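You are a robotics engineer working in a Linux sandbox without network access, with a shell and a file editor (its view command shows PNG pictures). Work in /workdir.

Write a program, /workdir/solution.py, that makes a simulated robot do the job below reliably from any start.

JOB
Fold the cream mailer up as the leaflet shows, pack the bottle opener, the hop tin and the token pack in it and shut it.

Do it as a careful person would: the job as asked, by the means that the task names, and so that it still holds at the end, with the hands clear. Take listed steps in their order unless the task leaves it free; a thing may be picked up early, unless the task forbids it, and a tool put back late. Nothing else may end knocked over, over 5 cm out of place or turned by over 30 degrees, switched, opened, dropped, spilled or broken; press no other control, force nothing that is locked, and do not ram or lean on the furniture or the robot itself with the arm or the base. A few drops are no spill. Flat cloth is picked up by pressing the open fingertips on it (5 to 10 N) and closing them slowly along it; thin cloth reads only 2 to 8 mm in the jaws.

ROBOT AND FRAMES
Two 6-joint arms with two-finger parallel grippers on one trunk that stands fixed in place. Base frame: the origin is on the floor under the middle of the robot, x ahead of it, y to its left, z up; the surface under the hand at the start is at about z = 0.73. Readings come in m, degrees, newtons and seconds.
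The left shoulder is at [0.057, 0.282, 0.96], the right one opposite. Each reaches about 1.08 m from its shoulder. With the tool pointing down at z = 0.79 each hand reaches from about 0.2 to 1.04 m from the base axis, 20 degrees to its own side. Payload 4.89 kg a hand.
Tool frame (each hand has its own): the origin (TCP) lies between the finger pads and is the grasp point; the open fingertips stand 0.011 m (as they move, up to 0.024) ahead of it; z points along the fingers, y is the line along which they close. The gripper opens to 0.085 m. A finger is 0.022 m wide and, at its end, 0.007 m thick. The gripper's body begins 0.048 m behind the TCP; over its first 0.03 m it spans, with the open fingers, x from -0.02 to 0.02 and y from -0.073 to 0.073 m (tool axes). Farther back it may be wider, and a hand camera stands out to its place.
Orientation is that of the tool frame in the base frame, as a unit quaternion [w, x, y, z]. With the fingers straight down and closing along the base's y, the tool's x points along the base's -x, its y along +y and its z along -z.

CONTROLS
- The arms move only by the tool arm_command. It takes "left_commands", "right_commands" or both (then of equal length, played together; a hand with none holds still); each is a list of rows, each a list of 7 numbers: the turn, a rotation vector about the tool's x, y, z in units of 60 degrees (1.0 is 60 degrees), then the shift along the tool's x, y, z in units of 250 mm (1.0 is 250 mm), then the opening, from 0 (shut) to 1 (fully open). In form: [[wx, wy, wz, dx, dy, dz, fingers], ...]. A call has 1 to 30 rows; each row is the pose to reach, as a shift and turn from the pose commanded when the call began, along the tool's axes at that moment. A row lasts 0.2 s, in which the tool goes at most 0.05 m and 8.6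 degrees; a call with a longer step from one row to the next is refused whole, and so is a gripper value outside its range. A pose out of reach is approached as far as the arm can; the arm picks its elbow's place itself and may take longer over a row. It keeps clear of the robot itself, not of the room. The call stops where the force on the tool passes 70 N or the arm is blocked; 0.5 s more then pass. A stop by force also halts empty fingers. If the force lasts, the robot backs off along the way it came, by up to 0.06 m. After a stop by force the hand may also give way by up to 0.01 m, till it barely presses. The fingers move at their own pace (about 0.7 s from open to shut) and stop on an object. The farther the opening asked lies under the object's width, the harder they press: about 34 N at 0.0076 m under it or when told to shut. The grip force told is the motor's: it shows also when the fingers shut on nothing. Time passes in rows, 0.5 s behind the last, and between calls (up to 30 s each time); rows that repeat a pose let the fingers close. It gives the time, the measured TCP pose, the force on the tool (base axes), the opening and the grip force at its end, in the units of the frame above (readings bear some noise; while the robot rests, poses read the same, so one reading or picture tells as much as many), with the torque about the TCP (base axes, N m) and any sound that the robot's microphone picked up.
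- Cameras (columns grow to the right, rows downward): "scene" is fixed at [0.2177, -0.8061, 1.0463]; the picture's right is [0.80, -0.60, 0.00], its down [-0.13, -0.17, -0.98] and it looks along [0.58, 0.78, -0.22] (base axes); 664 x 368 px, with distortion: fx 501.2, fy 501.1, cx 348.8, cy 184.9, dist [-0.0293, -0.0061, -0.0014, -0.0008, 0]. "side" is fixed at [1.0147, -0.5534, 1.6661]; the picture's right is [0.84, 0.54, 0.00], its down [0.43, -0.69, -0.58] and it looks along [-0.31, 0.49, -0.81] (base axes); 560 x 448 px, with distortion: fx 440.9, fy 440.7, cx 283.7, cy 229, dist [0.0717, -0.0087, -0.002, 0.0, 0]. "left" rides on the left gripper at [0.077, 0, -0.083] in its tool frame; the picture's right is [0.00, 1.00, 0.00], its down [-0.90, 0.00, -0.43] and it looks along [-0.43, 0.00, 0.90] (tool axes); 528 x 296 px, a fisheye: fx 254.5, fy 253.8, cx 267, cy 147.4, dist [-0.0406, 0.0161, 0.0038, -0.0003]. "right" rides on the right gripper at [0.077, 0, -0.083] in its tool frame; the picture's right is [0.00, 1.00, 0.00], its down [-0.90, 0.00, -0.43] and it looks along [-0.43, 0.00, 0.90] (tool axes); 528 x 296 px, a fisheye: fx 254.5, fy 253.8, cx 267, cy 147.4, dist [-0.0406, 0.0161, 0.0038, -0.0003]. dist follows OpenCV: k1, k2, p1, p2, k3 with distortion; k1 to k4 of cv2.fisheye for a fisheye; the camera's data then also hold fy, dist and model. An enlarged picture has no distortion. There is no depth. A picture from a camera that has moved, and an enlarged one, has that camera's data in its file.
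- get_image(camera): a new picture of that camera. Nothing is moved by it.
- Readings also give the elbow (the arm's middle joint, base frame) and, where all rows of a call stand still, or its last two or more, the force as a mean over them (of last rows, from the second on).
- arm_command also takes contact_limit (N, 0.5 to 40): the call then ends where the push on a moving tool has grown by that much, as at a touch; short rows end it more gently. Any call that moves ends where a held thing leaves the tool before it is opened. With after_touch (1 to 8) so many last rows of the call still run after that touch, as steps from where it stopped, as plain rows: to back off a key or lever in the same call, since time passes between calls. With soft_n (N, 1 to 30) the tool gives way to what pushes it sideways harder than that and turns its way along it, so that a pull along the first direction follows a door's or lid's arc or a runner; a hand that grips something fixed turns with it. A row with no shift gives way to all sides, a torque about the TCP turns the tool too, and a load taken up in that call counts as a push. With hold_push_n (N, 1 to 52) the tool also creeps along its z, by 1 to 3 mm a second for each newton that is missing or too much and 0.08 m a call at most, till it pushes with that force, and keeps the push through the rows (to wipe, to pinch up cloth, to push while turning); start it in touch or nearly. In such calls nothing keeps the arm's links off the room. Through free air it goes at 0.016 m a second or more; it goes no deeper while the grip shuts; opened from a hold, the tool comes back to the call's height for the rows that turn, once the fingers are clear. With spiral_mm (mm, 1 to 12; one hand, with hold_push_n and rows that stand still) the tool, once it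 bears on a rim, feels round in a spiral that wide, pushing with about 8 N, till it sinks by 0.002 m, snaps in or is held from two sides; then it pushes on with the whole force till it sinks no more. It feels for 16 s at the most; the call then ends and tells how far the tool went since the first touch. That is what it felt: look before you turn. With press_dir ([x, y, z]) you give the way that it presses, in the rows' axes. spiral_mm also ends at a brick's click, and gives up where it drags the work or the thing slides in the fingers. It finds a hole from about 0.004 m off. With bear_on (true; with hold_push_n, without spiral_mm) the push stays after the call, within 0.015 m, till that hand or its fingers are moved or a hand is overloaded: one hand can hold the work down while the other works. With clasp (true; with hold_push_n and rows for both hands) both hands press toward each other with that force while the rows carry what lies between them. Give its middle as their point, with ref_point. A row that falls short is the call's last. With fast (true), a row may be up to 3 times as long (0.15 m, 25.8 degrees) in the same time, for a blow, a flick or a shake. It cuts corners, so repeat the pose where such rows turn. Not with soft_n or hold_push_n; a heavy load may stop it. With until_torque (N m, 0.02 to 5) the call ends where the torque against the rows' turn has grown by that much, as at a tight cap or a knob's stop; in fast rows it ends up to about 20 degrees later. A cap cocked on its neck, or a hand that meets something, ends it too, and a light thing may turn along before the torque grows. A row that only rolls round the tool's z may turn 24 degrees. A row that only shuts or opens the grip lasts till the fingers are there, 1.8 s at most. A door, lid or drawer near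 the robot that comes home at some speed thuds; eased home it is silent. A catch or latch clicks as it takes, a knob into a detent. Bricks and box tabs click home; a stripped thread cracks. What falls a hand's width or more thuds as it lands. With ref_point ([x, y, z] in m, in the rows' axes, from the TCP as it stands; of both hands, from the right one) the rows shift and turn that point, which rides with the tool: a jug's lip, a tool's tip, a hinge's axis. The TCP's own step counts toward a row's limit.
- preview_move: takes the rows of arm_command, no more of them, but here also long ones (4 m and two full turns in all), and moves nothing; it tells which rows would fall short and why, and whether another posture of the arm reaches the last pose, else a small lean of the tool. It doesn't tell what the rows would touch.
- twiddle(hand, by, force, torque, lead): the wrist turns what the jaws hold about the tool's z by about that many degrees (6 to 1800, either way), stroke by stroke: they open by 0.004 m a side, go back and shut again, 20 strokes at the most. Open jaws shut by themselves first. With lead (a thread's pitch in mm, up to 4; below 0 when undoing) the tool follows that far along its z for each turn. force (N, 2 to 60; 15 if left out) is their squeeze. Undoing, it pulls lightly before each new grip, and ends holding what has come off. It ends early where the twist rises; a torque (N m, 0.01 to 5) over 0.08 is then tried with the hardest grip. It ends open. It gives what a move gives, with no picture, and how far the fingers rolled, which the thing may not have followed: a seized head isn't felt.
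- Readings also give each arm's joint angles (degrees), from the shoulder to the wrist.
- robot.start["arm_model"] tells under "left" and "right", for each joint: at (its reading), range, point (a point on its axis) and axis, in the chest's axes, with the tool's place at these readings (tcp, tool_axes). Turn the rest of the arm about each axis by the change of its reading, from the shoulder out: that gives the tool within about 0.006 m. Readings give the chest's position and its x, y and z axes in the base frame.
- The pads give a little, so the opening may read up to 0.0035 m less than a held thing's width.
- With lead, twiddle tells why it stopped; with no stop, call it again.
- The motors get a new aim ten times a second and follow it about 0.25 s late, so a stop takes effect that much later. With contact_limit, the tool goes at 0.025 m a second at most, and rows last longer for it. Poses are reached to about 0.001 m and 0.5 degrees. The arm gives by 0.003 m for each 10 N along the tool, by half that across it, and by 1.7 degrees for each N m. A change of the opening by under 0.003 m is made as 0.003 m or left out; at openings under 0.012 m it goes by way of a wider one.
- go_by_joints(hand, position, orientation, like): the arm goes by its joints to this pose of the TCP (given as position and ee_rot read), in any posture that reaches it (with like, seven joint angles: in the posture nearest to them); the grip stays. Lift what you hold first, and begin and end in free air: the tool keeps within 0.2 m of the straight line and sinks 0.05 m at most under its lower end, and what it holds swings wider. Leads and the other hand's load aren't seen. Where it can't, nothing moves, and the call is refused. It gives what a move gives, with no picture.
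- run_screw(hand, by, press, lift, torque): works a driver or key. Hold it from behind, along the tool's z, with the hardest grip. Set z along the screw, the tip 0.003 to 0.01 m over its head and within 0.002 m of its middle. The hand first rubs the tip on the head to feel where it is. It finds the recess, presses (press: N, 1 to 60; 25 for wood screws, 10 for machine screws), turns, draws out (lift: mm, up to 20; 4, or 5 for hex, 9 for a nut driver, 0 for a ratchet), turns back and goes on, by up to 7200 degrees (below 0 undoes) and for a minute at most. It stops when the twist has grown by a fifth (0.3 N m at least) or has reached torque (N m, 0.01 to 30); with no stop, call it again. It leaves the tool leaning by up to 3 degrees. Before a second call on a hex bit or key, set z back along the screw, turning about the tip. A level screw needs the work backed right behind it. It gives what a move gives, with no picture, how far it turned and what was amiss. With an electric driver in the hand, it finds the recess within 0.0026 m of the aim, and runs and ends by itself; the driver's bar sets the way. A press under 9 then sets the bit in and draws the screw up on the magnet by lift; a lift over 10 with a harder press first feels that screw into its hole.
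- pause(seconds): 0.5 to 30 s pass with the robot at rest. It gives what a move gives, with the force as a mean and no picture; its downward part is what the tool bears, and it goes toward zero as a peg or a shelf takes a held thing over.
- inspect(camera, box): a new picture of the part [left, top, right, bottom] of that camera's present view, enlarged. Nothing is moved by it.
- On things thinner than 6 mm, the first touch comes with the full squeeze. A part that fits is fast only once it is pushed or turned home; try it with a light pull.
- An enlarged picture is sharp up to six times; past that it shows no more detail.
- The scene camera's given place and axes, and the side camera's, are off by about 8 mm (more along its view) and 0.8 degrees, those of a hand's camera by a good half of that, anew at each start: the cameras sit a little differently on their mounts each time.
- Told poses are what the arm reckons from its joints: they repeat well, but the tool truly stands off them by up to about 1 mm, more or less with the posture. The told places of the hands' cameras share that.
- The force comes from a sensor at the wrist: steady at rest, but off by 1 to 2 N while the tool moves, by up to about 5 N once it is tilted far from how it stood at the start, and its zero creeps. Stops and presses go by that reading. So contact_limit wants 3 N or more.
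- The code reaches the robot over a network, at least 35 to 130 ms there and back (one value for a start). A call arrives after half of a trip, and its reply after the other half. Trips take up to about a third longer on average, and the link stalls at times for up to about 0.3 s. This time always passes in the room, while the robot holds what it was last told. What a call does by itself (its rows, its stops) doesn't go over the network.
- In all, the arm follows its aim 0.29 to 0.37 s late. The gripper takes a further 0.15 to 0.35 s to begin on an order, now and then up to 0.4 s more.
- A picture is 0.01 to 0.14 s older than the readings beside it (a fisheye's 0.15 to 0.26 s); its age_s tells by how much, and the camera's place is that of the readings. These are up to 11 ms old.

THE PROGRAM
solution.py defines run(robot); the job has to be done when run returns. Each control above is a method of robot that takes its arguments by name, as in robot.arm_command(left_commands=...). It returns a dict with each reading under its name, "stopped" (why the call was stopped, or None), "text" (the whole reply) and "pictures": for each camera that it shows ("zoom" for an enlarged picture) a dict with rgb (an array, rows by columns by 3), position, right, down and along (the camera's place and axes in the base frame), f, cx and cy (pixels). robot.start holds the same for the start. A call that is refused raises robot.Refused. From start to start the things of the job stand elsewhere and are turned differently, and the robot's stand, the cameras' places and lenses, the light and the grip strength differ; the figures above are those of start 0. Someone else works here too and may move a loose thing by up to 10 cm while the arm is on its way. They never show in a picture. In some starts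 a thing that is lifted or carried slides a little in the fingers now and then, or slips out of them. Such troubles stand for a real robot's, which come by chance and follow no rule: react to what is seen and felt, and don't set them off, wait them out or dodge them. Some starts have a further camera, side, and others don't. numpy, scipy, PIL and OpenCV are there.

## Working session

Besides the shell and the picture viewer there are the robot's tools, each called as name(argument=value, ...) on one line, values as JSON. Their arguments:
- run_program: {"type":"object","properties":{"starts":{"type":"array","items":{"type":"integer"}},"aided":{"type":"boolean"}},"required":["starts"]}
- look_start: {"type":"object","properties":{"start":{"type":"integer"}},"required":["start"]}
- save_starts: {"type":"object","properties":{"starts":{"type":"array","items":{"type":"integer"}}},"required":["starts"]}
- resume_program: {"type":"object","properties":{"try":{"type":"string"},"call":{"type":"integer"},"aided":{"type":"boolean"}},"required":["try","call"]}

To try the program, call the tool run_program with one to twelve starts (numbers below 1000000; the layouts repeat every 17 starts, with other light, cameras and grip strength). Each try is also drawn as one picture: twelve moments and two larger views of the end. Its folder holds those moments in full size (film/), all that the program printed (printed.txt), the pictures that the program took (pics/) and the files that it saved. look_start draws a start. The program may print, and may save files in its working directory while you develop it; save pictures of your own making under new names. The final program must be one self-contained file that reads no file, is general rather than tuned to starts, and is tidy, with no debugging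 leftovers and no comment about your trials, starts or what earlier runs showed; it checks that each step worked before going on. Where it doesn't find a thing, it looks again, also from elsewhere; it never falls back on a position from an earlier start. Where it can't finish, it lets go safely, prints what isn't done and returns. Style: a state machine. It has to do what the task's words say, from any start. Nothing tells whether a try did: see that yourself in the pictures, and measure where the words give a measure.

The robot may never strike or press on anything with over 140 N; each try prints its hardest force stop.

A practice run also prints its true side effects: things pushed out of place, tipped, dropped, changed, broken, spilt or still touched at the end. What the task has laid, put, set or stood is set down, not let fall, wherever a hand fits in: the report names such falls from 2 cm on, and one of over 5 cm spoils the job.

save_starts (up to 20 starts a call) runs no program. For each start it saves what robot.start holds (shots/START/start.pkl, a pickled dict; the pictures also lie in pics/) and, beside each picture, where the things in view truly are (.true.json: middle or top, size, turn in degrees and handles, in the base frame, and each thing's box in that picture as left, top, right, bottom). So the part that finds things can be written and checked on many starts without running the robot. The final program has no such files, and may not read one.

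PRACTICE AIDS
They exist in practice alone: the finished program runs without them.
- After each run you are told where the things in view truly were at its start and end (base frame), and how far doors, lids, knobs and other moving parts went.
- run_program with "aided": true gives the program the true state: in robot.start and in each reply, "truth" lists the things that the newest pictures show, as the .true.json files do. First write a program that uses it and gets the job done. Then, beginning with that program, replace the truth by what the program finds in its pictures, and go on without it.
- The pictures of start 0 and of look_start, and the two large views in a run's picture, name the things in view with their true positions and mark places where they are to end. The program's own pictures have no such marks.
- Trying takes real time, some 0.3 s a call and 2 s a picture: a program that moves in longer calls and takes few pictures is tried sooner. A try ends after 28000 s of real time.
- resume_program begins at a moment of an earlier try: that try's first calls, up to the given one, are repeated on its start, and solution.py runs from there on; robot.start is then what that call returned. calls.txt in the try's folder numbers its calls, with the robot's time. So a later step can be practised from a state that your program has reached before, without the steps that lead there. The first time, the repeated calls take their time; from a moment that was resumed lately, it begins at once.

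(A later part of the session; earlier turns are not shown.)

run_program(starts=[205,207,212,213,214,216,217,218,219,220], aided=true)

```text
start 205: the program ran to its end; ended at 525 s after 271 calls; force stops 0; side effects: none; picture: runs/034_start205/film.png
truly, at the start (base frame, m): cream mailer middle [0.666, 0.11, 0.731], turned -88.0 degrees; bottle opener middle [0.716, 0.437, 0.739], turned 91.0 degrees; cream mailer inside top [0.67, 0.11, 0.733], turned -88.0 degrees; hop tin middle [0.805, 0.394, 0.739], turned -58.0 degrees; token pack middle [0.705, -0.196, 0.739], turned -145.0 degrees; cream mailer left inner wall middle [0.66, 0.314, 0.731], turned to 0.0 degrees (shut 90.0, open 0.0); cream mailer right front ear middle [0.578, -0.02, 0.731], turned to -0.0 degrees (shut 90.0, open 0.0); cream mailer left wall top middle [0.661, 0.279, 0.731], turned to 0.0 degrees (shut 90.0, open 0.0); cream mailer right inner wall middle [0.672, -0.095, 0.731], turned to 0.0 degrees (shut 90.0, open 0.0); cream mailer right wall top middle [0.671, -0.06, 0.731], turned to 0.0 degrees (shut 90.0, open 0.0); cream mailer right outer wall middle [0.67, -0.025, 0.731], turned to 0.0 degrees (shut 90.0, open 0.0); cream mailer left outer wall middle [0.662, 0.245, 0.731], turned to 0.0 degrees (shut 90.0, open 0.0); cream mailer left back ear middle [0.754, 0.24, 0.731], turned to 0.0 degrees (shut 90.0, open 0.0); cream mailer left front ear middle [0.57, 0.234, 0.731], turned to -0.0 degrees (shut 90.0, open 0.0); cream mailer front wall middle [0.573, 0.107, 0.731], turned to 0.0 degrees (shut 90.0, open 0.0); cream mailer right back ear middle [0.761, -0.015, 0.731], turned to 0.0 degrees (shut 90.0, open 0.0)
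truly, at the end (base frame, m): cream mailer middle [0.613, -0.001, 0.731], turned -89.0 degrees; bottle opener middle [0.652, -0.001, 0.742], turned -90.0 degrees; cream mailer inside top [0.617, -0.001, 0.733], turned -89.0 degrees; hop tin middle [0.596, 0.035, 0.742], turned -58.0 degrees; token pack middle [0.592, -0.048, 0.742], turned -91.0 degrees; cream mailer right wall top middle [0.614, -0.101, 0.795], turned to 89.5 degrees (shut 90.0, open 0.0); cream mailer left wall top middle [0.612, 0.099, 0.795], turned to 87.1 degrees (shut 90.0, open 0.0); cream mailer right front ear middle [0.58, -0.101, 0.762], turned to 89.5 degrees (shut 90.0, open 0.0); cream mailer left front ear middle [0.577, 0.099, 0.762], turned to 89.5 degrees (shut 90.0, open 0.0); cream mailer right lid wing middle [0.614, -0.091, 0.769], turned to 93.3 degrees (shut 90.0, open 0.0); cream mailer left lid wing middle [0.612, 0.091, 0.769], turned to 90.4 degrees (shut 90.0, open 0.0); cream mailer right outer wall middle [0.614, -0.104, 0.763], turned to 89.6 degrees (shut 90.0, open 0.0); cream mailer left outer wall middle [0.612, 0.103, 0.763], turned to 89.6 degrees (shut 90.0, open 0.0); cream mailer right inner wall middle [0.614, -0.097, 0.764], turned to 89.8 degrees (shut 90.0, open 0.0); cream mailer left inner wall middle [0.612, 0.096, 0.764], turned to 92.3 degrees (shut 90.0, open 0.0); cream mailer left back ear middle [0.645, 0.1, 0.761], turned to 89.6 degrees (shut 90.0, open 0.0)
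truly, parts that move: cream mailer left inner wall turns from 90 (shut) to 0 (open) degrees: 0 at the start, 0 to 106.8 on the way, 92.3 at the end; cream mailer right front ear turns from 90 (shut) to 0 (open) degrees: -0 at the start, -10.2 to 144.9 on the way, 89.5 at the end; cream mailer left wall top turns from 90 (shut) to 0 (open) degrees: 0 at the start, -0.2 to 99 on the way, 87.1 at the end; cream mailer right inner wall turns from 90 (shut) to 0 (open) degrees: 0 at the start, -0.1 to 107.4 on the way, 89.8 at the end; cream mailer right wall top turns from 90 (shut) to 0 (open) degrees: 0 at the start, 0 to 99.5 on the way, 89.5 at the end; cream mailer right outer wall turns from 90 (shut) to 0 (open) degrees: 0 at the start, 0 to 90.4 on the way, 89.6 at the end; cream mailer left outer wall turns from 90 (shut) to 0 (open) degrees: 0 at the start, -0.1 to 90.4 on the way, 89.6 at the end; cream mailer left back ear turns from 90 (shut) to 0 (open) degrees: 0 at the start, -48 to 145.5 on the way, 89.6 at the end
The mailer is folded, packed and shut.

start 207: the program ran to its end; ended at 631 s after 332 calls; force stops 0; side effects: none; picture: runs/034_start207/film.png
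truly, at the start (base frame, m): cream mailer middle [0.56, -0.003, 0.731], turned 42.0 degrees; bottle opener middle [0.562, 0.434, 0.739], turned -75.0 degrees; cream mailer inside top [0.557, 0.0, 0.733], turned 42.0 degrees; hop tin middle [0.674, 0.498, 0.739], turned 59.0 degrees; token pack middle [0.629, -0.288, 0.739], turned -67.0 degrees; cream mailer right lid wing middle [0.52, 0.212, 0.731], turned to 0.0 degrees (shut 90.0, open 0.0); cream mailer left front ear middle [0.528, -0.156, 0.731], turned to -0.0 degrees (shut 90.0, open 0.0); cream mailer front wall middle [0.623, -0.071, 0.731], turned to 0.0 degrees (shut 90.0, open 0.0); cream mailer left outer wall middle [0.46, -0.094, 0.731], turned to 0.0 degrees (shut 90.0, open 0.0); cream mailer right back ear middle [0.592, 0.151, 0.731], turned to 0.0 degrees (shut 90.0, open 0.0); cream mailer left wall top middle [0.435, -0.117, 0.731], turned to 0.0 degrees (shut 90.0, open 0.0); cream mailer left inner wall middle [0.409, -0.14, 0.731], turned to 0.0 degrees (shut 90.0, open 0.0); cream mailer tuck flap middle [0.377, 0.198, 0.731], turned to -0.0 degrees (shut 90.0, open 0.0); cream mailer lid middle [0.436, 0.134, 0.731], turned to -0.0 degrees (shut 90.0, open 0.0); cream mailer left back ear middle [0.404, -0.021, 0.731], turned to 0.0 degrees (shut 90.0, open 0.0); cream mailer back wall middle [0.497, 0.066, 0.731], turned to -0.0 degrees (shut 90.0, open 0.0)
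truly, at the end (base frame, m): cream mailer middle [0.548, -0.043, 0.731], turned -89.0 degrees; bottle opener middle [0.585, -0.044, 0.742], turned -90.0 degrees; cream mailer inside top [0.552, -0.043, 0.733], turned -89.0 degrees; hop tin middle [0.532, -0.007, 0.742], turned 59.0 degrees; token pack middle [0.526, -0.091, 0.742], turned -90.0 degrees; cream mailer left wall top middle [0.547, 0.057, 0.795], turned to 88.5 degrees (shut 90.0, open 0.0); cream mailer right wall top middle [0.549, -0.144, 0.795], turned to 86.8 degrees (shut 90.0, open 0.0); cream mailer right front ear middle [0.514, -0.144, 0.762], turned to 89.5 degrees (shut 90.0, open 0.0); cream mailer left front ear middle [0.513, 0.056, 0.762], turned to 89.5 degrees (shut 90.0, open 0.0); cream mailer left lid wing middle [0.547, 0.048, 0.769], turned to 91.9 degrees (shut 90.0, open 0.0); cream mailer right lid wing middle [0.549, -0.134, 0.769], turned to 92.3 degrees (shut 90.0, open 0.0); cream mailer left outer wall middle [0.547, 0.06, 0.763], turned to 89.6 degrees (shut 90.0, open 0.0); cream mailer right outer wall middle [0.549, -0.147, 0.763], turned to 89.6 degrees (shut 90.0, open 0.0); cream mailer left inner wall middle [0.547, 0.053, 0.764], turned to 90.8 degrees (shut 90.0, open 0.0); cream mailer right inner wall middle [0.549, -0.14, 0.764], turned to 92.5 degrees (shut 90.0, open 0.0); cream mailer left back ear middle [0.58, 0.057, 0.761], turned to 89.6 degrees (shut 90.0, open 0.0)
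truly, parts that move: cream mailer right lid wing turns from 90 (shut) to 0 (open) degrees: 0 at the start, 0 to 161.7 on the way, 92.3 at the end; cream mailer left front ear turns from 90 (shut) to 0 (open) degrees: -0 at the start, -10.6 to 144.4 on the way, 89.5 at the end; cream mailer front wall turns from 90 (shut) to 0 (open) degrees: 0 at the start, 0 to 140 on the way, 89.2 at the end; cream mailer left outer wall turns from 90 (shut) to 0 (open) degrees: 0 at the start, -0.1 to 90.4 on the way, 89.6 at the end; cream mailer right back ear turns from 90 (shut) to 0 (open) degrees: 0 at the start, -48.2 to 142.5 on the way, 89.5 at the end; cream mailer left wall top turns from 90 (shut) to 0 (open) degrees: 0 at the start, -0.3 to 99.2 on the way, 88.5 at the end; cream mailer left inner wall turns from 90 (shut) to 0 (open) degrees: 0 at the start, 0 to 99.6 on the way, 90.8 at the end; cream mailer tuck flap turns from 90 (shut) to 0 (open) degrees: -0 at the start, -0 to 118.8 on the way, 88.8 at the end
The mailer is folded, packed and shut.

start 212: the program ran to its end; ended at 685 s after 377 calls; force stops 0; side effects: none; picture: runs/034_start212/film.png
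truly, at the start (base frame, m): cream mailer middle [0.601, -0.026, 0.731], turned 60.0 degrees; bottle opener middle [0.572, 0.263, 0.739], turned -106.0 degrees; cream mailer inside top [0.597, -0.024, 0.733], turned 60.0 degrees; hop tin middle [0.681, 0.285, 0.739], turned -61.0 degrees; token pack middle [0.482, -0.484, 0.739], turned -88.0 degrees; cream mailer left front ear middle [0.615, -0.182, 0.731], turned to -0.0 degrees (shut 90.0, open 0.0); cream mailer right lid wing middle [0.499, 0.168, 0.731], turned to 0.0 degrees (shut 90.0, open 0.0); cream mailer right back ear middle [0.586, 0.131, 0.731], turned to 0.0 degrees (shut 90.0, open 0.0); cream mailer right inner wall middle [0.704, 0.15, 0.731], turned to 0.0 degrees (shut 90.0, open 0.0); cream mailer front wall middle [0.681, -0.073, 0.731], turned to 0.0 degrees (shut 90.0, open 0.0); cream mailer right wall top middle [0.687, 0.121, 0.731], turned to 0.0 degrees (shut 90.0, open 0.0); cream mailer left wall top middle [0.515, -0.172, 0.731], turned to 0.0 degrees (shut 90.0, open 0.0); cream mailer left inner wall middle [0.497, -0.202, 0.731], turned to 0.0 degrees (shut 90.0, open 0.0); cream mailer left outer wall middle [0.532, -0.142, 0.731], turned to 0.0 degrees (shut 90.0, open 0.0); cream mailer right outer wall middle [0.669, 0.091, 0.731], turned to 0.0 degrees (shut 90.0, open 0.0); cream mailer lid middle [0.442, 0.068, 0.731], turned to -0.0 degrees (shut 90.0, open 0.0)
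truly, at the end (base frame, m): cream mailer middle [0.555, -0.089, 0.731], turned -89.0 degrees; bottle opener middle [0.594, -0.089, 0.742], turned -88.0 degrees; cream mailer inside top [0.559, -0.089, 0.733], turned -89.0 degrees; hop tin middle [0.539, -0.053, 0.742], turned -61.0 degrees; token pack middle [0.535, -0.137, 0.742], turned -90.0 degrees; cream mailer left wall top middle [0.553, 0.011, 0.795], turned to 85.2 degrees (shut 90.0, open 0.0); cream mailer right wall top middle [0.557, -0.189, 0.795], turned to 89.5 degrees (shut 90.0, open 0.0); cream mailer right front ear middle [0.523, -0.19, 0.762], turned to 89.5 degrees (shut 90.0, open 0.0); cream mailer left front ear middle [0.518, 0.01, 0.762], turned to 89.5 degrees (shut 90.0, open 0.0); cream mailer right lid wing middle [0.557, -0.18, 0.769], turned to 91.6 degrees (shut 90.0, open 0.0); cream mailer left lid wing middle [0.553, 0.002, 0.769], turned to 91.5 degrees (shut 90.0, open 0.0); cream mailer right outer wall middle [0.558, -0.193, 0.763], turned to 89.6 degrees (shut 90.0, open 0.0); cream mailer left outer wall middle [0.552, 0.014, 0.763], turned to 89.6 degrees (shut 90.0, open 0.0); cream mailer left inner wall middle [0.553, 0.007, 0.764], turned to 94.2 degrees (shut 90.0, open 0.0); cream mailer right inner wall middle [0.557, -0.186, 0.764], turned to 89.8 degrees (shut 90.0, open 0.0); cream mailer left back ear middle [0.586, 0.012, 0.761], turned to 89.6 degrees (shut 90.0, open 0.0)
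truly, parts that move: cream mailer left front ear turns from 90 (shut) to 0 (open) degrees: -0 at the start, -12.9 to 144.3 on the way, 89.5 at the end; cream mailer right lid wing turns from 90 (shut) to 0 (open) degrees: 0 at the start, 0 to 160.9 on the way, 91.6 at the end; cream mailer right back ear turns from 90 (shut) to 0 (open) degrees: 0 at the start, -51.5 to 142.2 on the way, 89.5 at the end; cream mailer right inner wall turns from 90 (shut) to 0 (open) degrees: 0 at the start, 0 to 109.2 on the way, 89.8 at the end; cream mailer front wall turns from 90 (shut) to 0 (open) degrees: 0 at the start, 0 to 141.1 on the way, 89.2 at the end; cream mailer right wall top turns from 90 (shut) to 0 (open) degrees: 0 at the start, 0 to 99.5 on the way, 89.5 at the end; cream mailer left wall top turns from 90 (shut) to 0 (open) degrees: 0 at the start, -0.3 to 99.2 on the way, 85.2 at the end; cream mailer left inner wall turns from 90 (shut) to 0 (open) degrees: 0 at the start, 0 to 109.1 on the way, 94.2 at the end
clear_away ['token pack']: stopped in row 7 (right hand): the held thing left the tool; the commanded pose is now the measured one
The mailer is folded, packed and shut.

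start 213: the program ran to its end; ended at 564 s after 271 calls; force stops 0; side effects: none; picture: runs/034_start213/film.png
truly, at the start (base frame, m): cream mailer middle [0.646, -0.054, 0.731], turned 3.0 degrees; bottle opener middle [0.512, 0.429, 0.739], turned -170.0 degrees; cream mailer inside top [0.646, -0.05, 0.733], turned 3.0 degrees; hop tin middle [0.666, 0.356, 0.739], turned -137.0 degrees; token pack middle [0.504, -0.274, 0.739], turned 120.0 degrees; cream mailer tuck flap middle [0.631, 0.217, 0.731], turned to -0.0 degrees (shut 90.0, open 0.0); cream mailer left lid wing middle [0.52, 0.124, 0.731], turned to 0.0 degrees (shut 90.0, open 0.0); cream mailer lid middle [0.636, 0.13, 0.731], turned to -0.0 degrees (shut 90.0, open 0.0); cream mailer front wall middle [0.651, -0.147, 0.731], turned to 0.0 degrees (shut 90.0, open 0.0); cream mailer right front ear middle [0.778, -0.139, 0.731], turned to -0.0 degrees (shut 90.0, open 0.0); cream mailer left front ear middle [0.524, -0.153, 0.731], turned to -0.0 degrees (shut 90.0, open 0.0); leaflet middle [0.857, 0.316, 0.863], turned -83.0 degrees; cream mailer left back ear middle [0.514, 0.03, 0.731], turned to 0.0 degrees (shut 90.0, open 0.0); cream mailer right lid wing middle [0.751, 0.137, 0.731], turned to 0.0 degrees (shut 90.0, open 0.0); cream mailer back wall middle [0.641, 0.039, 0.731], turned to -0.0 degrees (shut 90.0, open 0.0); cream mailer right outer wall middle [0.781, -0.047, 0.731], turned to 0.0 degrees (shut 90.0, open 0.0)
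truly, at the end (base frame, m): cream mailer middle [0.558, -0.006, 0.731], turned -89.0 degrees; bottle opener middle [0.596, -0.007, 0.742], turned -90.0 degrees; cream mailer inside top [0.562, -0.006, 0.733], turned -89.0 degrees; hop tin middle [0.54, 0.029, 0.742], turned -135.0 degrees; cream mailer left wall top middle [0.556, 0.095, 0.795], turned to 86.1 degrees (shut 90.0, open 0.0); cream mailer right wall top middle [0.559, -0.106, 0.795], turned to 89.2 degrees (shut 90.0, open 0.0); cream mailer left front ear middle [0.522, 0.094, 0.762], turned to 89.5 degrees (shut 90.0, open 0.0); cream mailer right front ear middle [0.525, -0.106, 0.762], turned to 89.5 degrees (shut 90.0, open 0.0); cream mailer left lid wing middle [0.557, 0.086, 0.769], turned to 91.6 degrees (shut 90.0, open 0.0); cream mailer right lid wing middle [0.559, -0.097, 0.769], turned to 91.9 degrees (shut 90.0, open 0.0); cream mailer left outer wall middle [0.556, 0.098, 0.763], turned to 89.6 degrees (shut 90.0, open 0.0); cream mailer right outer wall middle [0.559, -0.109, 0.763], turned to 89.6 degrees (shut 90.0, open 0.0); cream mailer left inner wall middle [0.556, 0.091, 0.764], turned to 93.2 degrees (shut 90.0, open 0.0); cream mailer right inner wall middle [0.559, -0.102, 0.764], turned to 90.1 degrees (shut 90.0, open 0.0); cream mailer left back ear middle [0.59, 0.095, 0.761], turned to 89.6 degrees (shut 90.0, open 0.0); cream mailer right back ear middle [0.593, -0.105, 0.761], turned to 89.6 degrees (shut 90.0, open 0.0)
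truly, parts that move: cream mailer tuck flap turns from 90 (shut) to 0 (open) degrees: -0 at the start, -0.2 to 116.2 on the way, 88.6 at the end; cream mailer left lid wing turns from 90 (shut) to 0 (open) degrees: 0 at the start, 0 to 161.4 on the way, 91.6 at the end; cream mailer lid turns from 90 (shut) to 0 (open) degrees: -0 at the start, -5.6 to 91 on the way, 91 at the end; cream mailer front wall turns from 90 (shut) to 0 (open) degrees: 0 at the start, 0 to 141.3 on the way, 89.2 at the end; cream mailer right front ear turns from 90 (shut) to 0 (open) degrees: -0 at the start, -13.3 to 144 on the way, 89.5 at the end; cream mailer left front ear turns from 90 (shut) to 0 (open) degrees: -0 at the start, -13.3 to 144.4 on the way, 89.5 at the end; cream mailer left back ear turns from 90 (shut) to 0 (open) degrees: 0 at the start, -49.9 to 148.4 on the way, 89.6 at the end; cream mailer right lid wing turns from 90 (shut) to 0 (open) degrees: 0 at the start, 0 to 161.5 on the way, 91.9 at the end
The mailer is folded, packed and shut.

start 214: the program ran to its end; ended at 619 s after 345 calls; force stops 0; side effects: none; picture: runs/034_start214/film.png
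truly, at the start (base frame, m): cream mailer middle [0.541, 0.013, 0.731], turned -143.0 degrees; bottle opener middle [0.64, 0.315, 0.739], turned 101.0 degrees; cream mailer inside top [0.544, 0.01, 0.733], turned -143.0 degrees; hop tin middle [0.412, 0.289, 0.739], turned 101.0 degrees; token pack middle [0.595, -0.328, 0.739], turned 28.0 degrees; cream mailer tuck flap middle [0.706, -0.204, 0.731], turned to -0.0 degrees (shut 90.0, open 0.0); cream mailer lid middle [0.653, -0.134, 0.731], turned to -0.0 degrees (shut 90.0, open 0.0); cream mailer right lid wing middle [0.562, -0.205, 0.731], turned to 0.0 degrees (shut 90.0, open 0.0); cream mailer left lid wing middle [0.746, -0.065, 0.731], turned to 0.0 degrees (shut 90.0, open 0.0); cream mailer left front ear middle [0.587, 0.163, 0.731], turned to -0.0 degrees (shut 90.0, open 0.0); cream mailer back wall middle [0.598, -0.061, 0.731], turned to -0.0 degrees (shut 90.0, open 0.0); cream mailer right back ear middle [0.496, -0.137, 0.731], turned to 0.0 degrees (shut 90.0, open 0.0); leaflet middle [0.887, 0.227, 0.863], turned -91.0 degrees; cream mailer left inner wall middle [0.704, 0.137, 0.731], turned to 0.0 degrees (shut 90.0, open 0.0); cream mailer left wall top middle [0.677, 0.116, 0.731], turned to 0.0 degrees (shut 90.0, open 0.0); cream mailer left back ear middle [0.698, 0.017, 0.731], turned to 0.0 degrees (shut 90.0, open 0.0)
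truly, at the end (base frame, m): cream mailer middle [0.547, -0.071, 0.731], turned -89.0 degrees; bottle opener middle [0.586, -0.07, 0.742], turned -89.0 degrees; cream mailer inside top [0.551, -0.071, 0.733], turned -89.0 degrees; hop tin middle [0.528, -0.035, 0.742], turned 101.0 degrees; token pack middle [0.526, -0.119, 0.742], turned 90.0 degrees; cream mailer left wall top middle [0.545, 0.03, 0.795], turned to 85.5 degrees (shut 90.0, open 0.0); cream mailer right wall top middle [0.549, -0.171, 0.795], turned to 88.0 degrees (shut 90.0, open 0.0); cream mailer left front ear middle [0.511, 0.029, 0.762], turned to 89.5 degrees (shut 90.0, open 0.0); cream mailer right front ear middle [0.515, -0.171, 0.762], turned to 89.5 degrees (shut 90.0, open 0.0); cream mailer left lid wing middle [0.546, 0.02, 0.769], turned to 92.5 degrees (shut 90.0, open 0.0); cream mailer right lid wing middle [0.549, -0.162, 0.769], turned to 91.9 degrees (shut 90.0, open 0.0); cream mailer left outer wall middle [0.545, 0.033, 0.763], turned to 89.6 degrees (shut 90.0, open 0.0); cream mailer right outer wall middle [0.549, -0.174, 0.763], turned to 89.6 degrees (shut 90.0, open 0.0); cream mailer left inner wall middle [0.545, 0.026, 0.764], turned to 93.8 degrees (shut 90.0, open 0.0); cream mailer right inner wall middle [0.549, -0.167, 0.764], turned to 91.4 degrees (shut 90.0, open 0.0); cream mailer left back ear middle [0.579, 0.03, 0.761], turned to 89.6 degrees (shut 90.0, open 0.0)
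truly, parts that move: cream mailer tuck flap turns from 90 (shut) to 0 (open) degrees: -0 at the start, -0 to 117.4 on the way, 88.5 at the end; cream mailer lid turns from 90 (shut) to 0 (open) degrees: -0 at the start, -5.9 to 91.1 on the way, 91.1 at the end; cream mailer right lid wing turns from 90 (shut) to 0 (open) degrees: 0 at the start, 0 to 162.9 on the way, 91.9 at the end; cream mailer left lid wing turns from 90 (shut) to 0 (open) degrees: 0 at the start, 0 to 163.4 on the way, 92.5 at the end; cream mailer left front ear turns from 90 (shut) to 0 (open) degrees: -0 at the start, -11.7 to 143.1 on the way, 89.5 at the end; cream mailer back wall turns from 90 (shut) to 0 (open) degrees: -0 at the start, -0.4 to 153.4 on the way, 91.1 at the end; cream mailer right back ear turns from 90 (shut) to 0 (open) degrees: 0 at the start, -49.6 to 142.1 on the way, 89.5 at the end; cream mailer left inner wall turns from 90 (shut) to 0 (open) degrees: 0 at the start, 0 to 109.2 on the way, 93.8 at the end
The mailer is folded, packed and shut.

start 216: the program ran to its end; ended at 633 s after 341 calls; force stops 0; side effects: none; picture: runs/034_start216/film.png
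truly, at the start (base frame, m): cream mailer middle [0.582, -0.063, 0.731], turned 134.0 degrees; bottle opener middle [0.621, 0.235, 0.739], turned 9.0 degrees; cream mailer inside top [0.579, -0.066, 0.733], turned 134.0 degrees; hop tin middle [0.436, 0.278, 0.739], turned 13.0 degrees; token pack middle [0.678, -0.348, 0.739], turned -145.0 degrees; cream mailer right front ear middle [0.561, 0.092, 0.731], turned to -0.0 degrees (shut 90.0, open 0.0); cream mailer left back ear middle [0.603, -0.219, 0.731], turned to 0.0 degrees (shut 90.0, open 0.0); cream mailer left outer wall middle [0.675, -0.161, 0.731], turned to 0.0 degrees (shut 90.0, open 0.0); cream mailer left wall top middle [0.699, -0.186, 0.731], turned to 0.0 degrees (shut 90.0, open 0.0); cream mailer left inner wall middle [0.723, -0.211, 0.731], turned to 0.0 degrees (shut 90.0, open 0.0); cream mailer right inner wall middle [0.442, 0.085, 0.731], turned to 0.0 degrees (shut 90.0, open 0.0); leaflet middle [0.944, 0.282, 0.863], turned -97.0 degrees; cream mailer right wall top middle [0.465, 0.06, 0.731], turned to 0.0 degrees (shut 90.0, open 0.0); cream mailer left lid wing middle [0.527, -0.274, 0.731], turned to 0.0 degrees (shut 90.0, open 0.0); cream mailer right outer wall middle [0.489, 0.035, 0.731], turned to 0.0 degrees (shut 90.0, open 0.0); cream mailer front wall middle [0.649, 0.001, 0.731], turned to 0.0 degrees (shut 90.0, open 0.0)
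truly, at the end (base frame, m): cream mailer middle [0.552, -0.071, 0.731], turned -88.0 degrees; bottle opener middle [0.59, -0.069, 0.742], turned -89.0 degrees; cream mailer inside top [0.556, -0.071, 0.733], turned -88.0 degrees; hop tin middle [0.534, -0.036, 0.742], turned 13.0 degrees; token pack middle [0.533, -0.118, 0.742], turned -89.0 degrees; cream mailer left wall top middle [0.549, 0.029, 0.795], turned to 85.4 degrees (shut 90.0, open 0.0); cream mailer right wall top middle [0.555, -0.171, 0.794], turned to 93.3 degrees (shut 90.0, open 0.0); cream mailer right front ear middle [0.52, -0.172, 0.762], turned to 89.5 degrees (shut 90.0, open 0.0); cream mailer left front ear middle [0.514, 0.028, 0.762], turned to 89.5 degrees (shut 90.0, open 0.0); cream mailer left lid wing middle [0.549, 0.02, 0.769], turned to 92.5 degrees (shut 90.0, open 0.0); cream mailer right lid wing middle [0.555, -0.162, 0.769], turned to 92.4 degrees (shut 90.0, open 0.0); cream mailer left outer wall middle [0.549, 0.033, 0.763], turned to 89.6 degrees (shut 90.0, open 0.0); cream mailer right outer wall middle [0.555, -0.174, 0.763], turned to 89.6 degrees (shut 90.0, open 0.0); cream mailer left inner wall middle [0.549, 0.026, 0.764], turned to 93.9 degrees (shut 90.0, open 0.0); cream mailer right inner wall middle [0.555, -0.167, 0.763], turned to 86.0 degrees (shut 90.0, open 0.0); cream mailer left back ear middle [0.582, 0.03, 0.761], turned to 89.6 degrees (shut 90.0, open 0.0)
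truly, parts that move: cream mailer right front ear turns from 90 (shut) to 0 (open) degrees: -0 at the start, -13.9 to 146.6 on the way, 89.5 at the end; cream mailer left back ear turns from 90 (shut) to 0 (open) degrees: 0 at the start, -52.1 to 144.9 on the way, 89.6 at the end; cream mailer left outer wall turns from 90 (shut) to 0 (open) degrees: 0 at the start, -2 to 90.4 on the way, 89.6 at the end; cream mailer left wall top turns from 90 (shut) to 0 (open) degrees: 0 at the start, -0.5 to 99.1 on the way, 85.4 at the end; cream mailer left inner wall turns from 90 (shut) to 0 (open) degrees: 0 at the start, -0.2 to 109.6 on the way, 93.9 at the end; cream mailer right inner wall turns from 90 (shut) to 0 (open) degrees: 0 at the start, 0 to 99.9 on the way, 86 at the end; cream mailer right wall top turns from 90 (shut) to 0 (open) degrees: 0 at the start, -0.1 to 99.5 on the way, 93.3 at the end; cream mailer left lid wing turns from 90 (shut) to 0 (open) degrees: 0 at the start, 0 to 161.8 on the way, 92.5 at the end
roll_side_wall [1]: the tabs did not click home
The mailer is folded, packed and shut.

start 217: the program ran to its end; ended at 583 s after 320 calls; force stops 0; side effects: none; picture: runs/034_start217/film.png
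truly, at the start (base frame, m): cream mailer middle [0.636, -0.07, 0.731], turned -73.0 degrees; bottle opener middle [0.554, 0.347, 0.739], turned 25.0 degrees; cream mailer inside top [0.64, -0.069, 0.733], turned -73.0 degrees; hop tin middle [0.781, 0.19, 0.739], turned -6.0 degrees; token pack middle [0.689, -0.385, 0.739], turned -135.0 degrees; cream mailer right inner wall middle [0.694, -0.266, 0.731], turned to 0.0 degrees (shut 90.0, open 0.0); cream mailer right wall top middle [0.685, -0.233, 0.731], turned to 0.0 degrees (shut 90.0, open 0.0); cream mailer left inner wall middle [0.578, 0.126, 0.731], turned to 0.0 degrees (shut 90.0, open 0.0); cream mailer right outer wall middle [0.675, -0.199, 0.731], turned to 0.0 degrees (shut 90.0, open 0.0); cream mailer left wall top middle [0.588, 0.093, 0.731], turned to 0.0 degrees (shut 90.0, open 0.0); cream mailer right front ear middle [0.585, -0.218, 0.731], turned to -0.0 degrees (shut 90.0, open 0.0); cream mailer left back ear middle [0.688, 0.078, 0.731], turned to 0.0 degrees (shut 90.0, open 0.0); cream mailer left outer wall middle [0.598, 0.059, 0.731], turned to 0.0 degrees (shut 90.0, open 0.0); cream mailer right back ear middle [0.76, -0.166, 0.731], turned to 0.0 degrees (shut 90.0, open 0.0); cream mailer left lid wing middle [0.781, 0.094, 0.731], turned to 0.0 degrees (shut 90.0, open 0.0); cream mailer left front ear middle [0.512, 0.026, 0.731], turned to -0.0 degrees (shut 90.0, open 0.0)
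truly, at the end (base frame, m): cream mailer middle [0.562, 0.005, 0.731], turned -90.0 degrees; bottle opener middle [0.601, 0.006, 0.742], turned -90.0 degrees; cream mailer inside top [0.566, 0.005, 0.733], turned -90.0 degrees; hop tin middle [0.55, 0.041, 0.742], turned -7.0 degrees; token pack middle [0.541, -0.043, 0.742], turned -91.0 degrees; cream mailer right wall top middle [0.562, -0.095, 0.795], turned to 87.2 degrees (shut 90.0, open 0.0); cream mailer left wall top middle [0.562, 0.105, 0.795], turned to 87.0 degrees (shut 90.0, open 0.0); cream mailer right front ear middle [0.528, -0.095, 0.762], turned to 89.5 degrees (shut 90.0, open 0.0); cream mailer left front ear middle [0.527, 0.105, 0.762], turned to 89.5 degrees (shut 90.0, open 0.0); cream mailer right lid wing middle [0.562, -0.086, 0.769], turned to 91.7 degrees (shut 90.0, open 0.0); cream mailer right outer wall middle [0.562, -0.098, 0.763], turned to 89.6 degrees (shut 90.0, open 0.0); cream mailer left lid wing middle [0.562, 0.096, 0.769], turned to 91.6 degrees (shut 90.0, open 0.0); cream mailer right inner wall middle [0.562, -0.091, 0.764], turned to 92.2 degrees (shut 90.0, open 0.0); cream mailer left outer wall middle [0.561, 0.109, 0.763], turned to 89.6 degrees (shut 90.0, open 0.0); cream mailer left inner wall middle [0.562, 0.101, 0.764], turned to 92.4 degrees (shut 90.0, open 0.0); cream mailer right back ear middle [0.596, -0.095, 0.761], turned to 89.6 degrees (shut 90.0, open 0.0)
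truly, parts that move: cream mailer right inner wall turns from 90 (shut) to 0 (open) degrees: 0 at the start, -0.1 to 109.4 on the way, 92.2 at the end; cream mailer right wall top turns from 90 (shut) to 0 (open) degrees: 0 at the start, 0 to 99.5 on the way, 87.2 at the end; cream mailer left inner wall turns from 90 (shut) to 0 (open) degrees: 0 at the start, 0 to 106.9 on the way, 92.4 at the end; cream mailer right outer wall turns from 90 (shut) to 0 (open) degrees: 0 at the start, 0 to 90.4 on the way, 89.6 at the end; cream mailer left wall top turns from 90 (shut) to 0 (open) degrees: 0 at the start, -0.3 to 97 on the way, 87 at the end; cream mailer right front ear turns from 90 (shut) to 0 (open) degrees: -0 at the start, -11.1 to 148.1 on the way, 89.5 at the end; cream mailer left back ear turns from 90 (shut) to 0 (open) degrees: 0 at the start, -50.2 to 143.5 on the way, 89.6 at the end; cream mailer left outer wall turns from 90 (shut) to 0 (open) degrees: 0 at the start, -0.1 to 90.4 on the way, 89.6 at the end
The mailer is folded, packed and shut.

start 218: the program ran to its end; ended at 551 s after 292 calls; force stops 0; side effects: none; picture: runs/034_start218/film.png
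truly, at the start (base frame, m): cream mailer middle [0.745, 0.016, 0.731], turned -128.0 degrees; bottle opener middle [0.69, 0.363, 0.739], turned 135.0 degrees; cream mailer inside top [0.748, 0.013, 0.733], turned -128.0 degrees; hop tin middle [0.603, 0.194, 0.739], turned -126.0 degrees; token pack middle [0.815, -0.506, 0.739], turned -147.0 degrees; cream mailer right inner wall middle [0.621, -0.146, 0.731], turned to 0.0 degrees (shut 90.0, open 0.0); cream mailer left front ear middle [0.75, 0.173, 0.731], turned to -0.0 degrees (shut 90.0, open 0.0); cream mailer right wall top middle [0.641, -0.119, 0.731], turned to 0.0 degrees (shut 90.0, open 0.0); cream mailer right back ear middle [0.74, -0.141, 0.731], turned to 0.0 degrees (shut 90.0, open 0.0); cream mailer right outer wall middle [0.663, -0.091, 0.731], turned to 0.0 degrees (shut 90.0, open 0.0); cream mailer front wall middle [0.671, 0.072, 0.731], turned to 0.0 degrees (shut 90.0, open 0.0); cream mailer right lid wing middle [0.822, -0.189, 0.731], turned to 0.0 degrees (shut 90.0, open 0.0); cream mailer left wall top middle [0.848, 0.15, 0.731], turned to 0.0 degrees (shut 90.0, open 0.0); cream mailer left inner wall middle [0.869, 0.178, 0.731], turned to 0.0 degrees (shut 90.0, open 0.0); cream mailer left outer wall middle [0.827, 0.123, 0.731], turned to 0.0 degrees (shut 90.0, open 0.0); cream mailer right front ear middle [0.595, -0.029, 0.731], turned to -0.0 degrees (shut 90.0, open 0.0)
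truly, at the end (base frame, m): cream mailer middle [0.623, -0.06, 0.731], turned -89.0 degrees; bottle opener middle [0.663, -0.058, 0.742], turned -89.0 degrees; hop tin middle [0.61, -0.024, 0.742], turned -124.0 degrees; token pack middle [0.604, -0.106, 0.742], turned -90.0 degrees; cream mailer left wall top middle [0.62, 0.04, 0.795], turned to 84.7 degrees (shut 90.0, open 0.0); cream mailer right wall top middle [0.626, -0.16, 0.795], turned to 85.9 degrees (shut 90.0, open 0.0); cream mailer left front ear middle [0.586, 0.039, 0.762], turned to 89.5 degrees (shut 90.0, open 0.0); cream mailer left lid wing middle [0.621, 0.031, 0.769], turned to 91.2 degrees (shut 90.0, open 0.0); cream mailer right lid wing middle [0.626, -0.151, 0.769], turned to 92.0 degrees (shut 90.0, open 0.0); cream mailer left outer wall middle [0.62, 0.043, 0.763], turned to 89.6 degrees (shut 90.0, open 0.0); cream mailer right outer wall middle [0.626, -0.163, 0.763], turned to 89.6 degrees (shut 90.0, open 0.0); cream mailer left inner wall middle [0.621, 0.036, 0.764], turned to 94.6 degrees (shut 90.0, open 0.0); cream mailer right inner wall middle [0.626, -0.156, 0.764], turned to 93.5 degrees (shut 90.0, open 0.0); cream mailer left back ear middle [0.654, 0.041, 0.761], turned to 89.6 degrees (shut 90.0, open 0.0); cream mailer lid middle [0.623, -0.06, 0.792], turned to 91.0 degrees (shut 90.0, open 0.0); cream mailer front wall middle [0.561, -0.062, 0.763], turned to 89.2 degrees (shut 90.0, open 0.0)
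truly, parts that move: cream mailer right inner wall turns from 90 (shut) to 0 (open) degrees: 0 at the start, 0 to 110.3 on the way, 93.5 at the end; cream mailer left front ear turns from 90 (shut) to 0 (open) degrees: -0 at the start, -14.9 to 143.3 on the way, 89.5 at the end; cream mailer right wall top turns from 90 (shut) to 0 (open) degrees: 0 at the start, 0 to 99.6 on the way, 85.9 at the end; cream mailer right back ear turns from 90 (shut) to 0 (open) degrees: 0 at the start, -49.7 to 145.8 on the way, 89.5 at the end; cream mailer right outer wall turns from 90 (shut) to 0 (open) degrees: 0 at the start, 0 to 90.4 on the way, 89.6 at the end; cream mailer front wall turns from 90 (shut) to 0 (open) degrees: 0 at the start, -0.2 to 142 on the way, 89.2 at the end; cream mailer right lid wing turns from 90 (shut) to 0 (open) degrees: 0 at the start, 0 to 162.3 on the way, 92 at the end; cream mailer left wall top turns from 90 (shut) to 0 (open) degrees: 0 at the start, -0.4 to 99.1 on the way, 84.7 at the end
pack ['hop tin']: the jaws missed it
The mailer is folded, packed and shut.

start 219: the program ran to its end; ended at 345 s after 180 calls; force stops 0; side effects: none; picture: runs/034_start219/film.png
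truly, at the start (base frame, m): cream mailer middle [0.585, -0.022, 0.731], turned -99.0 degrees; bottle opener middle [0.768, 0.25, 0.739], turned 153.0 degrees; cream mailer inside top [0.589, -0.023, 0.733], turned -99.0 degrees; hop tin middle [0.787, 0.351, 0.739], turned -169.0 degrees; token pack middle [0.737, -0.346, 0.739], turned 63.0 degrees; cream mailer right back ear middle [0.655, -0.163, 0.731], turned to 0.0 degrees (shut 90.0, open 0.0); cream mailer right outer wall middle [0.563, -0.156, 0.731], turned to 0.0 degrees (shut 90.0, open 0.0); cream mailer right wall top middle [0.557, -0.19, 0.731], turned to 0.0 degrees (shut 90.0, open 0.0); cream mailer right inner wall middle [0.552, -0.224, 0.731], turned to 0.0 degrees (shut 90.0, open 0.0); cream mailer left inner wall middle [0.619, 0.179, 0.731], turned to 0.0 degrees (shut 90.0, open 0.0); cream mailer right lid wing middle [0.749, -0.167, 0.731], turned to 0.0 degrees (shut 90.0, open 0.0); cream mailer back wall middle [0.677, -0.038, 0.731], turned to -0.0 degrees (shut 90.0, open 0.0); cream mailer right front ear middle [0.474, -0.133, 0.731], turned to -0.0 degrees (shut 90.0, open 0.0); cream mailer left wall top middle [0.613, 0.145, 0.731], turned to 0.0 degrees (shut 90.0, open 0.0); leaflet middle [0.988, 0.235, 0.863], turned -78.0 degrees; cream mailer lid middle [0.767, -0.053, 0.731], turned to -0.0 degrees (shut 90.0, open 0.0)
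truly, at the end (base frame, m): cream mailer middle [0.565, 0.006, 0.731], turned -90.0 degrees; bottle opener middle [0.601, 0.009, 0.742], turned -90.0 degrees; cream mailer inside top [0.569, 0.006, 0.733], turned -90.0 degrees; hop tin middle [0.787, 0.351, 0.739], turned -169.0 degrees; token pack middle [0.737, -0.346, 0.739], turned 63.0 degrees; cream mailer right lid wing middle [0.628, -0.109, 0.855], turned to 0.1 degrees (shut 90.0, open 0.0); cream mailer left lid wing middle [0.628, 0.122, 0.855], turned to 0.6 degrees (shut 90.0, open 0.0); cream mailer right wall top middle [0.565, -0.094, 0.794], turned to 92.2 degrees (shut 90.0, open 0.0); cream mailer left wall top middle [0.565, 0.107, 0.795], turned to 87.3 degrees (shut 90.0, open 0.0); cream mailer tuck flap middle [0.629, 0.006, 0.942], turned to 0.2 degrees (shut 90.0, open 0.0); cream mailer right front ear middle [0.531, -0.094, 0.762], turned to 89.5 degrees (shut 90.0, open 0.0); cream mailer left front ear middle [0.531, 0.107, 0.762], turned to 89.5 degrees (shut 90.0, open 0.0); cream mailer right outer wall middle [0.565, -0.097, 0.763], turned to 89.6 degrees (shut 90.0, open 0.0); cream mailer left outer wall middle [0.565, 0.11, 0.763], turned to 89.6 degrees (shut 90.0, open 0.0); cream mailer right inner wall middle [0.565, -0.09, 0.763], turned to 87.2 degrees (shut 90.0, open 0.0); cream mailer left inner wall middle [0.565, 0.103, 0.764], turned to 92.1 degrees (shut 90.0, open 0.0)
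truly, parts that move: cream mailer right back ear turns from 90 (shut) to 0 (open) degrees: 0 at the start, -56.1 to 140.4 on the way, 89.5 at the end; cream mailer right outer wall turns from 90 (shut) to 0 (open) degrees: 0 at the start, 0 to 90.4 on the way, 89.6 at the end; cream mailer right wall top turns from 90 (shut) to 0 (open) degrees: 0 at the start, 0 to 99.6 on the way, 92.2 at the end; cream mailer right inner wall turns from 90 (shut) to 0 (open) degrees: 0 at the start, 0 to 107.9 on the way, 87.2 at the end; cream mailer left inner wall turns from 90 (shut) to 0 (open) degrees: 0 at the start, 0 to 98.9 on the way, 92.1 at the end; cream mailer right lid wing turns from 90 (shut) to 0 (open) degrees: 0 at the start, 0 to 0.1 on the way, 0.1 at the end; cream mailer back wall turns from 90 (shut) to 0 (open) degrees: -0 at the start, -0.4 to 155.3 on the way, 89.2 at the end; cream mailer right front ear turns from 90 (shut) to 0 (open) degrees: -0 at the start, -9.5 to 146.7 on the way, 89.5 at the end
Not done: packing the token pack, packing the hop tin, shutting the lid

start 220: the program ran to its end; ended at 580 s after 290 calls; force stops 0; side effects: none; picture: runs/034_start220/film.png
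truly, at the start (base frame, m): cream mailer middle [0.673, 0.059, 0.731], turned -61.0 degrees; bottle opener middle [0.698, 0.429, 0.739], turned -13.0 degrees; cream mailer inside top [0.677, 0.061, 0.733], turned -61.0 degrees; hop tin middle [0.848, 0.42, 0.739], turned -122.0 degrees; token pack middle [0.704, -0.313, 0.739], turned 86.0 degrees; cream mailer left inner wall middle [0.575, 0.238, 0.731], turned to 0.0 degrees (shut 90.0, open 0.0); cream mailer right front ear middle [0.654, -0.097, 0.731], turned to -0.0 degrees (shut 90.0, open 0.0); cream mailer front wall middle [0.592, 0.014, 0.731], turned to 0.0 degrees (shut 90.0, open 0.0); cream mailer left wall top middle [0.592, 0.208, 0.731], turned to 0.0 degrees (shut 90.0, open 0.0); cream mailer left outer wall middle [0.608, 0.177, 0.731], turned to 0.0 degrees (shut 90.0, open 0.0); cream mailer right outer wall middle [0.738, -0.059, 0.731], turned to 0.0 degrees (shut 90.0, open 0.0); cream mailer right wall top middle [0.755, -0.09, 0.731], turned to 0.0 degrees (shut 90.0, open 0.0); cream mailer left back ear middle [0.692, 0.215, 0.731], turned to 0.0 degrees (shut 90.0, open 0.0); cream mailer right inner wall middle [0.771, -0.12, 0.731], turned to 0.0 degrees (shut 90.0, open 0.0); cream mailer left front ear middle [0.532, 0.127, 0.731], turned to -0.0 degrees (shut 90.0, open 0.0); cream mailer left lid wing middle [0.78, 0.249, 0.731], turned to 0.0 degrees (shut 90.0, open 0.0)
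truly, at the end (base frame, m): cream mailer middle [0.61, 0.0, 0.731], turned -89.0 degrees; bottle opener middle [0.647, 0.003, 0.742], turned -89.0 degrees; cream mailer inside top [0.614, 0.0, 0.733], turned -89.0 degrees; hop tin middle [0.59, 0.036, 0.742], turned -119.0 degrees; token pack middle [0.59, -0.048, 0.742], turned 90.0 degrees; cream mailer left wall top middle [0.608, 0.101, 0.795], turned to 86.4 degrees (shut 90.0, open 0.0); cream mailer right wall top middle [0.612, -0.1, 0.794], turned to 92.4 degrees (shut 90.0, open 0.0); cream mailer right front ear middle [0.578, -0.1, 0.762], turned to 89.5 degrees (shut 90.0, open 0.0); cream mailer left front ear middle [0.574, 0.1, 0.762], turned to 89.5 degrees (shut 90.0, open 0.0); cream mailer left lid wing middle [0.608, 0.092, 0.769], turned to 91.9 degrees (shut 90.0, open 0.0); cream mailer right lid wing middle [0.612, -0.091, 0.769], turned to 91.7 degrees (shut 90.0, open 0.0); cream mailer left outer wall middle [0.608, 0.104, 0.763], turned to 89.6 degrees (shut 90.0, open 0.0); cream mailer right outer wall middle [0.612, -0.103, 0.763], turned to 89.6 degrees (shut 90.0, open 0.0); cream mailer left inner wall middle [0.608, 0.097, 0.764], turned to 92.9 degrees (shut 90.0, open 0.0); cream mailer right inner wall middle [0.612, -0.096, 0.763], turned to 86.9 degrees (shut 90.0, open 0.0); cream mailer left back ear middle [0.641, 0.101, 0.761], turned to 89.6 degrees (shut 90.0, open 0.0)
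truly, parts that move: cream mailer left inner wall turns from 90 (shut) to 0 (open) degrees: 0 at the start, 0 to 109.8 on the way, 92.9 at the end; cream mailer right front ear turns from 90 (shut) to 0 (open) degrees: -0 at the start, -11.9 to 145.2 on the way, 89.5 at the end; cream mailer front wall turns from 90 (shut) to 0 (open) degrees: 0 at the start, 0 to 140.6 on the way, 89.3 at the end; cream mailer left wall top turns from 90 (shut) to 0 (open) degrees: 0 at the start, -0.1 to 99.4 on the way, 86.4 at the end; cream mailer left outer wall turns from 90 (shut) to 0 (open) degrees: 0 at the start, -0.1 to 90.4 on the way, 89.6 at the end; cream mailer right outer wall turns from 90 (shut) to 0 (open) degrees: 0 at the start, 0 to 90.4 on the way, 89.6 at the end; cream mailer right wall top turns from 90 (shut) to 0 (open) degrees: 0 at the start, 0 to 99.7 on the way, 92.4 at the end; cream mailer left back ear turns from 90 (shut) to 0 (open) degrees: 0 at the start, -50.4 to 147.2 on the way, 89.6 at the end
The mailer is folded, packed and shut.
```

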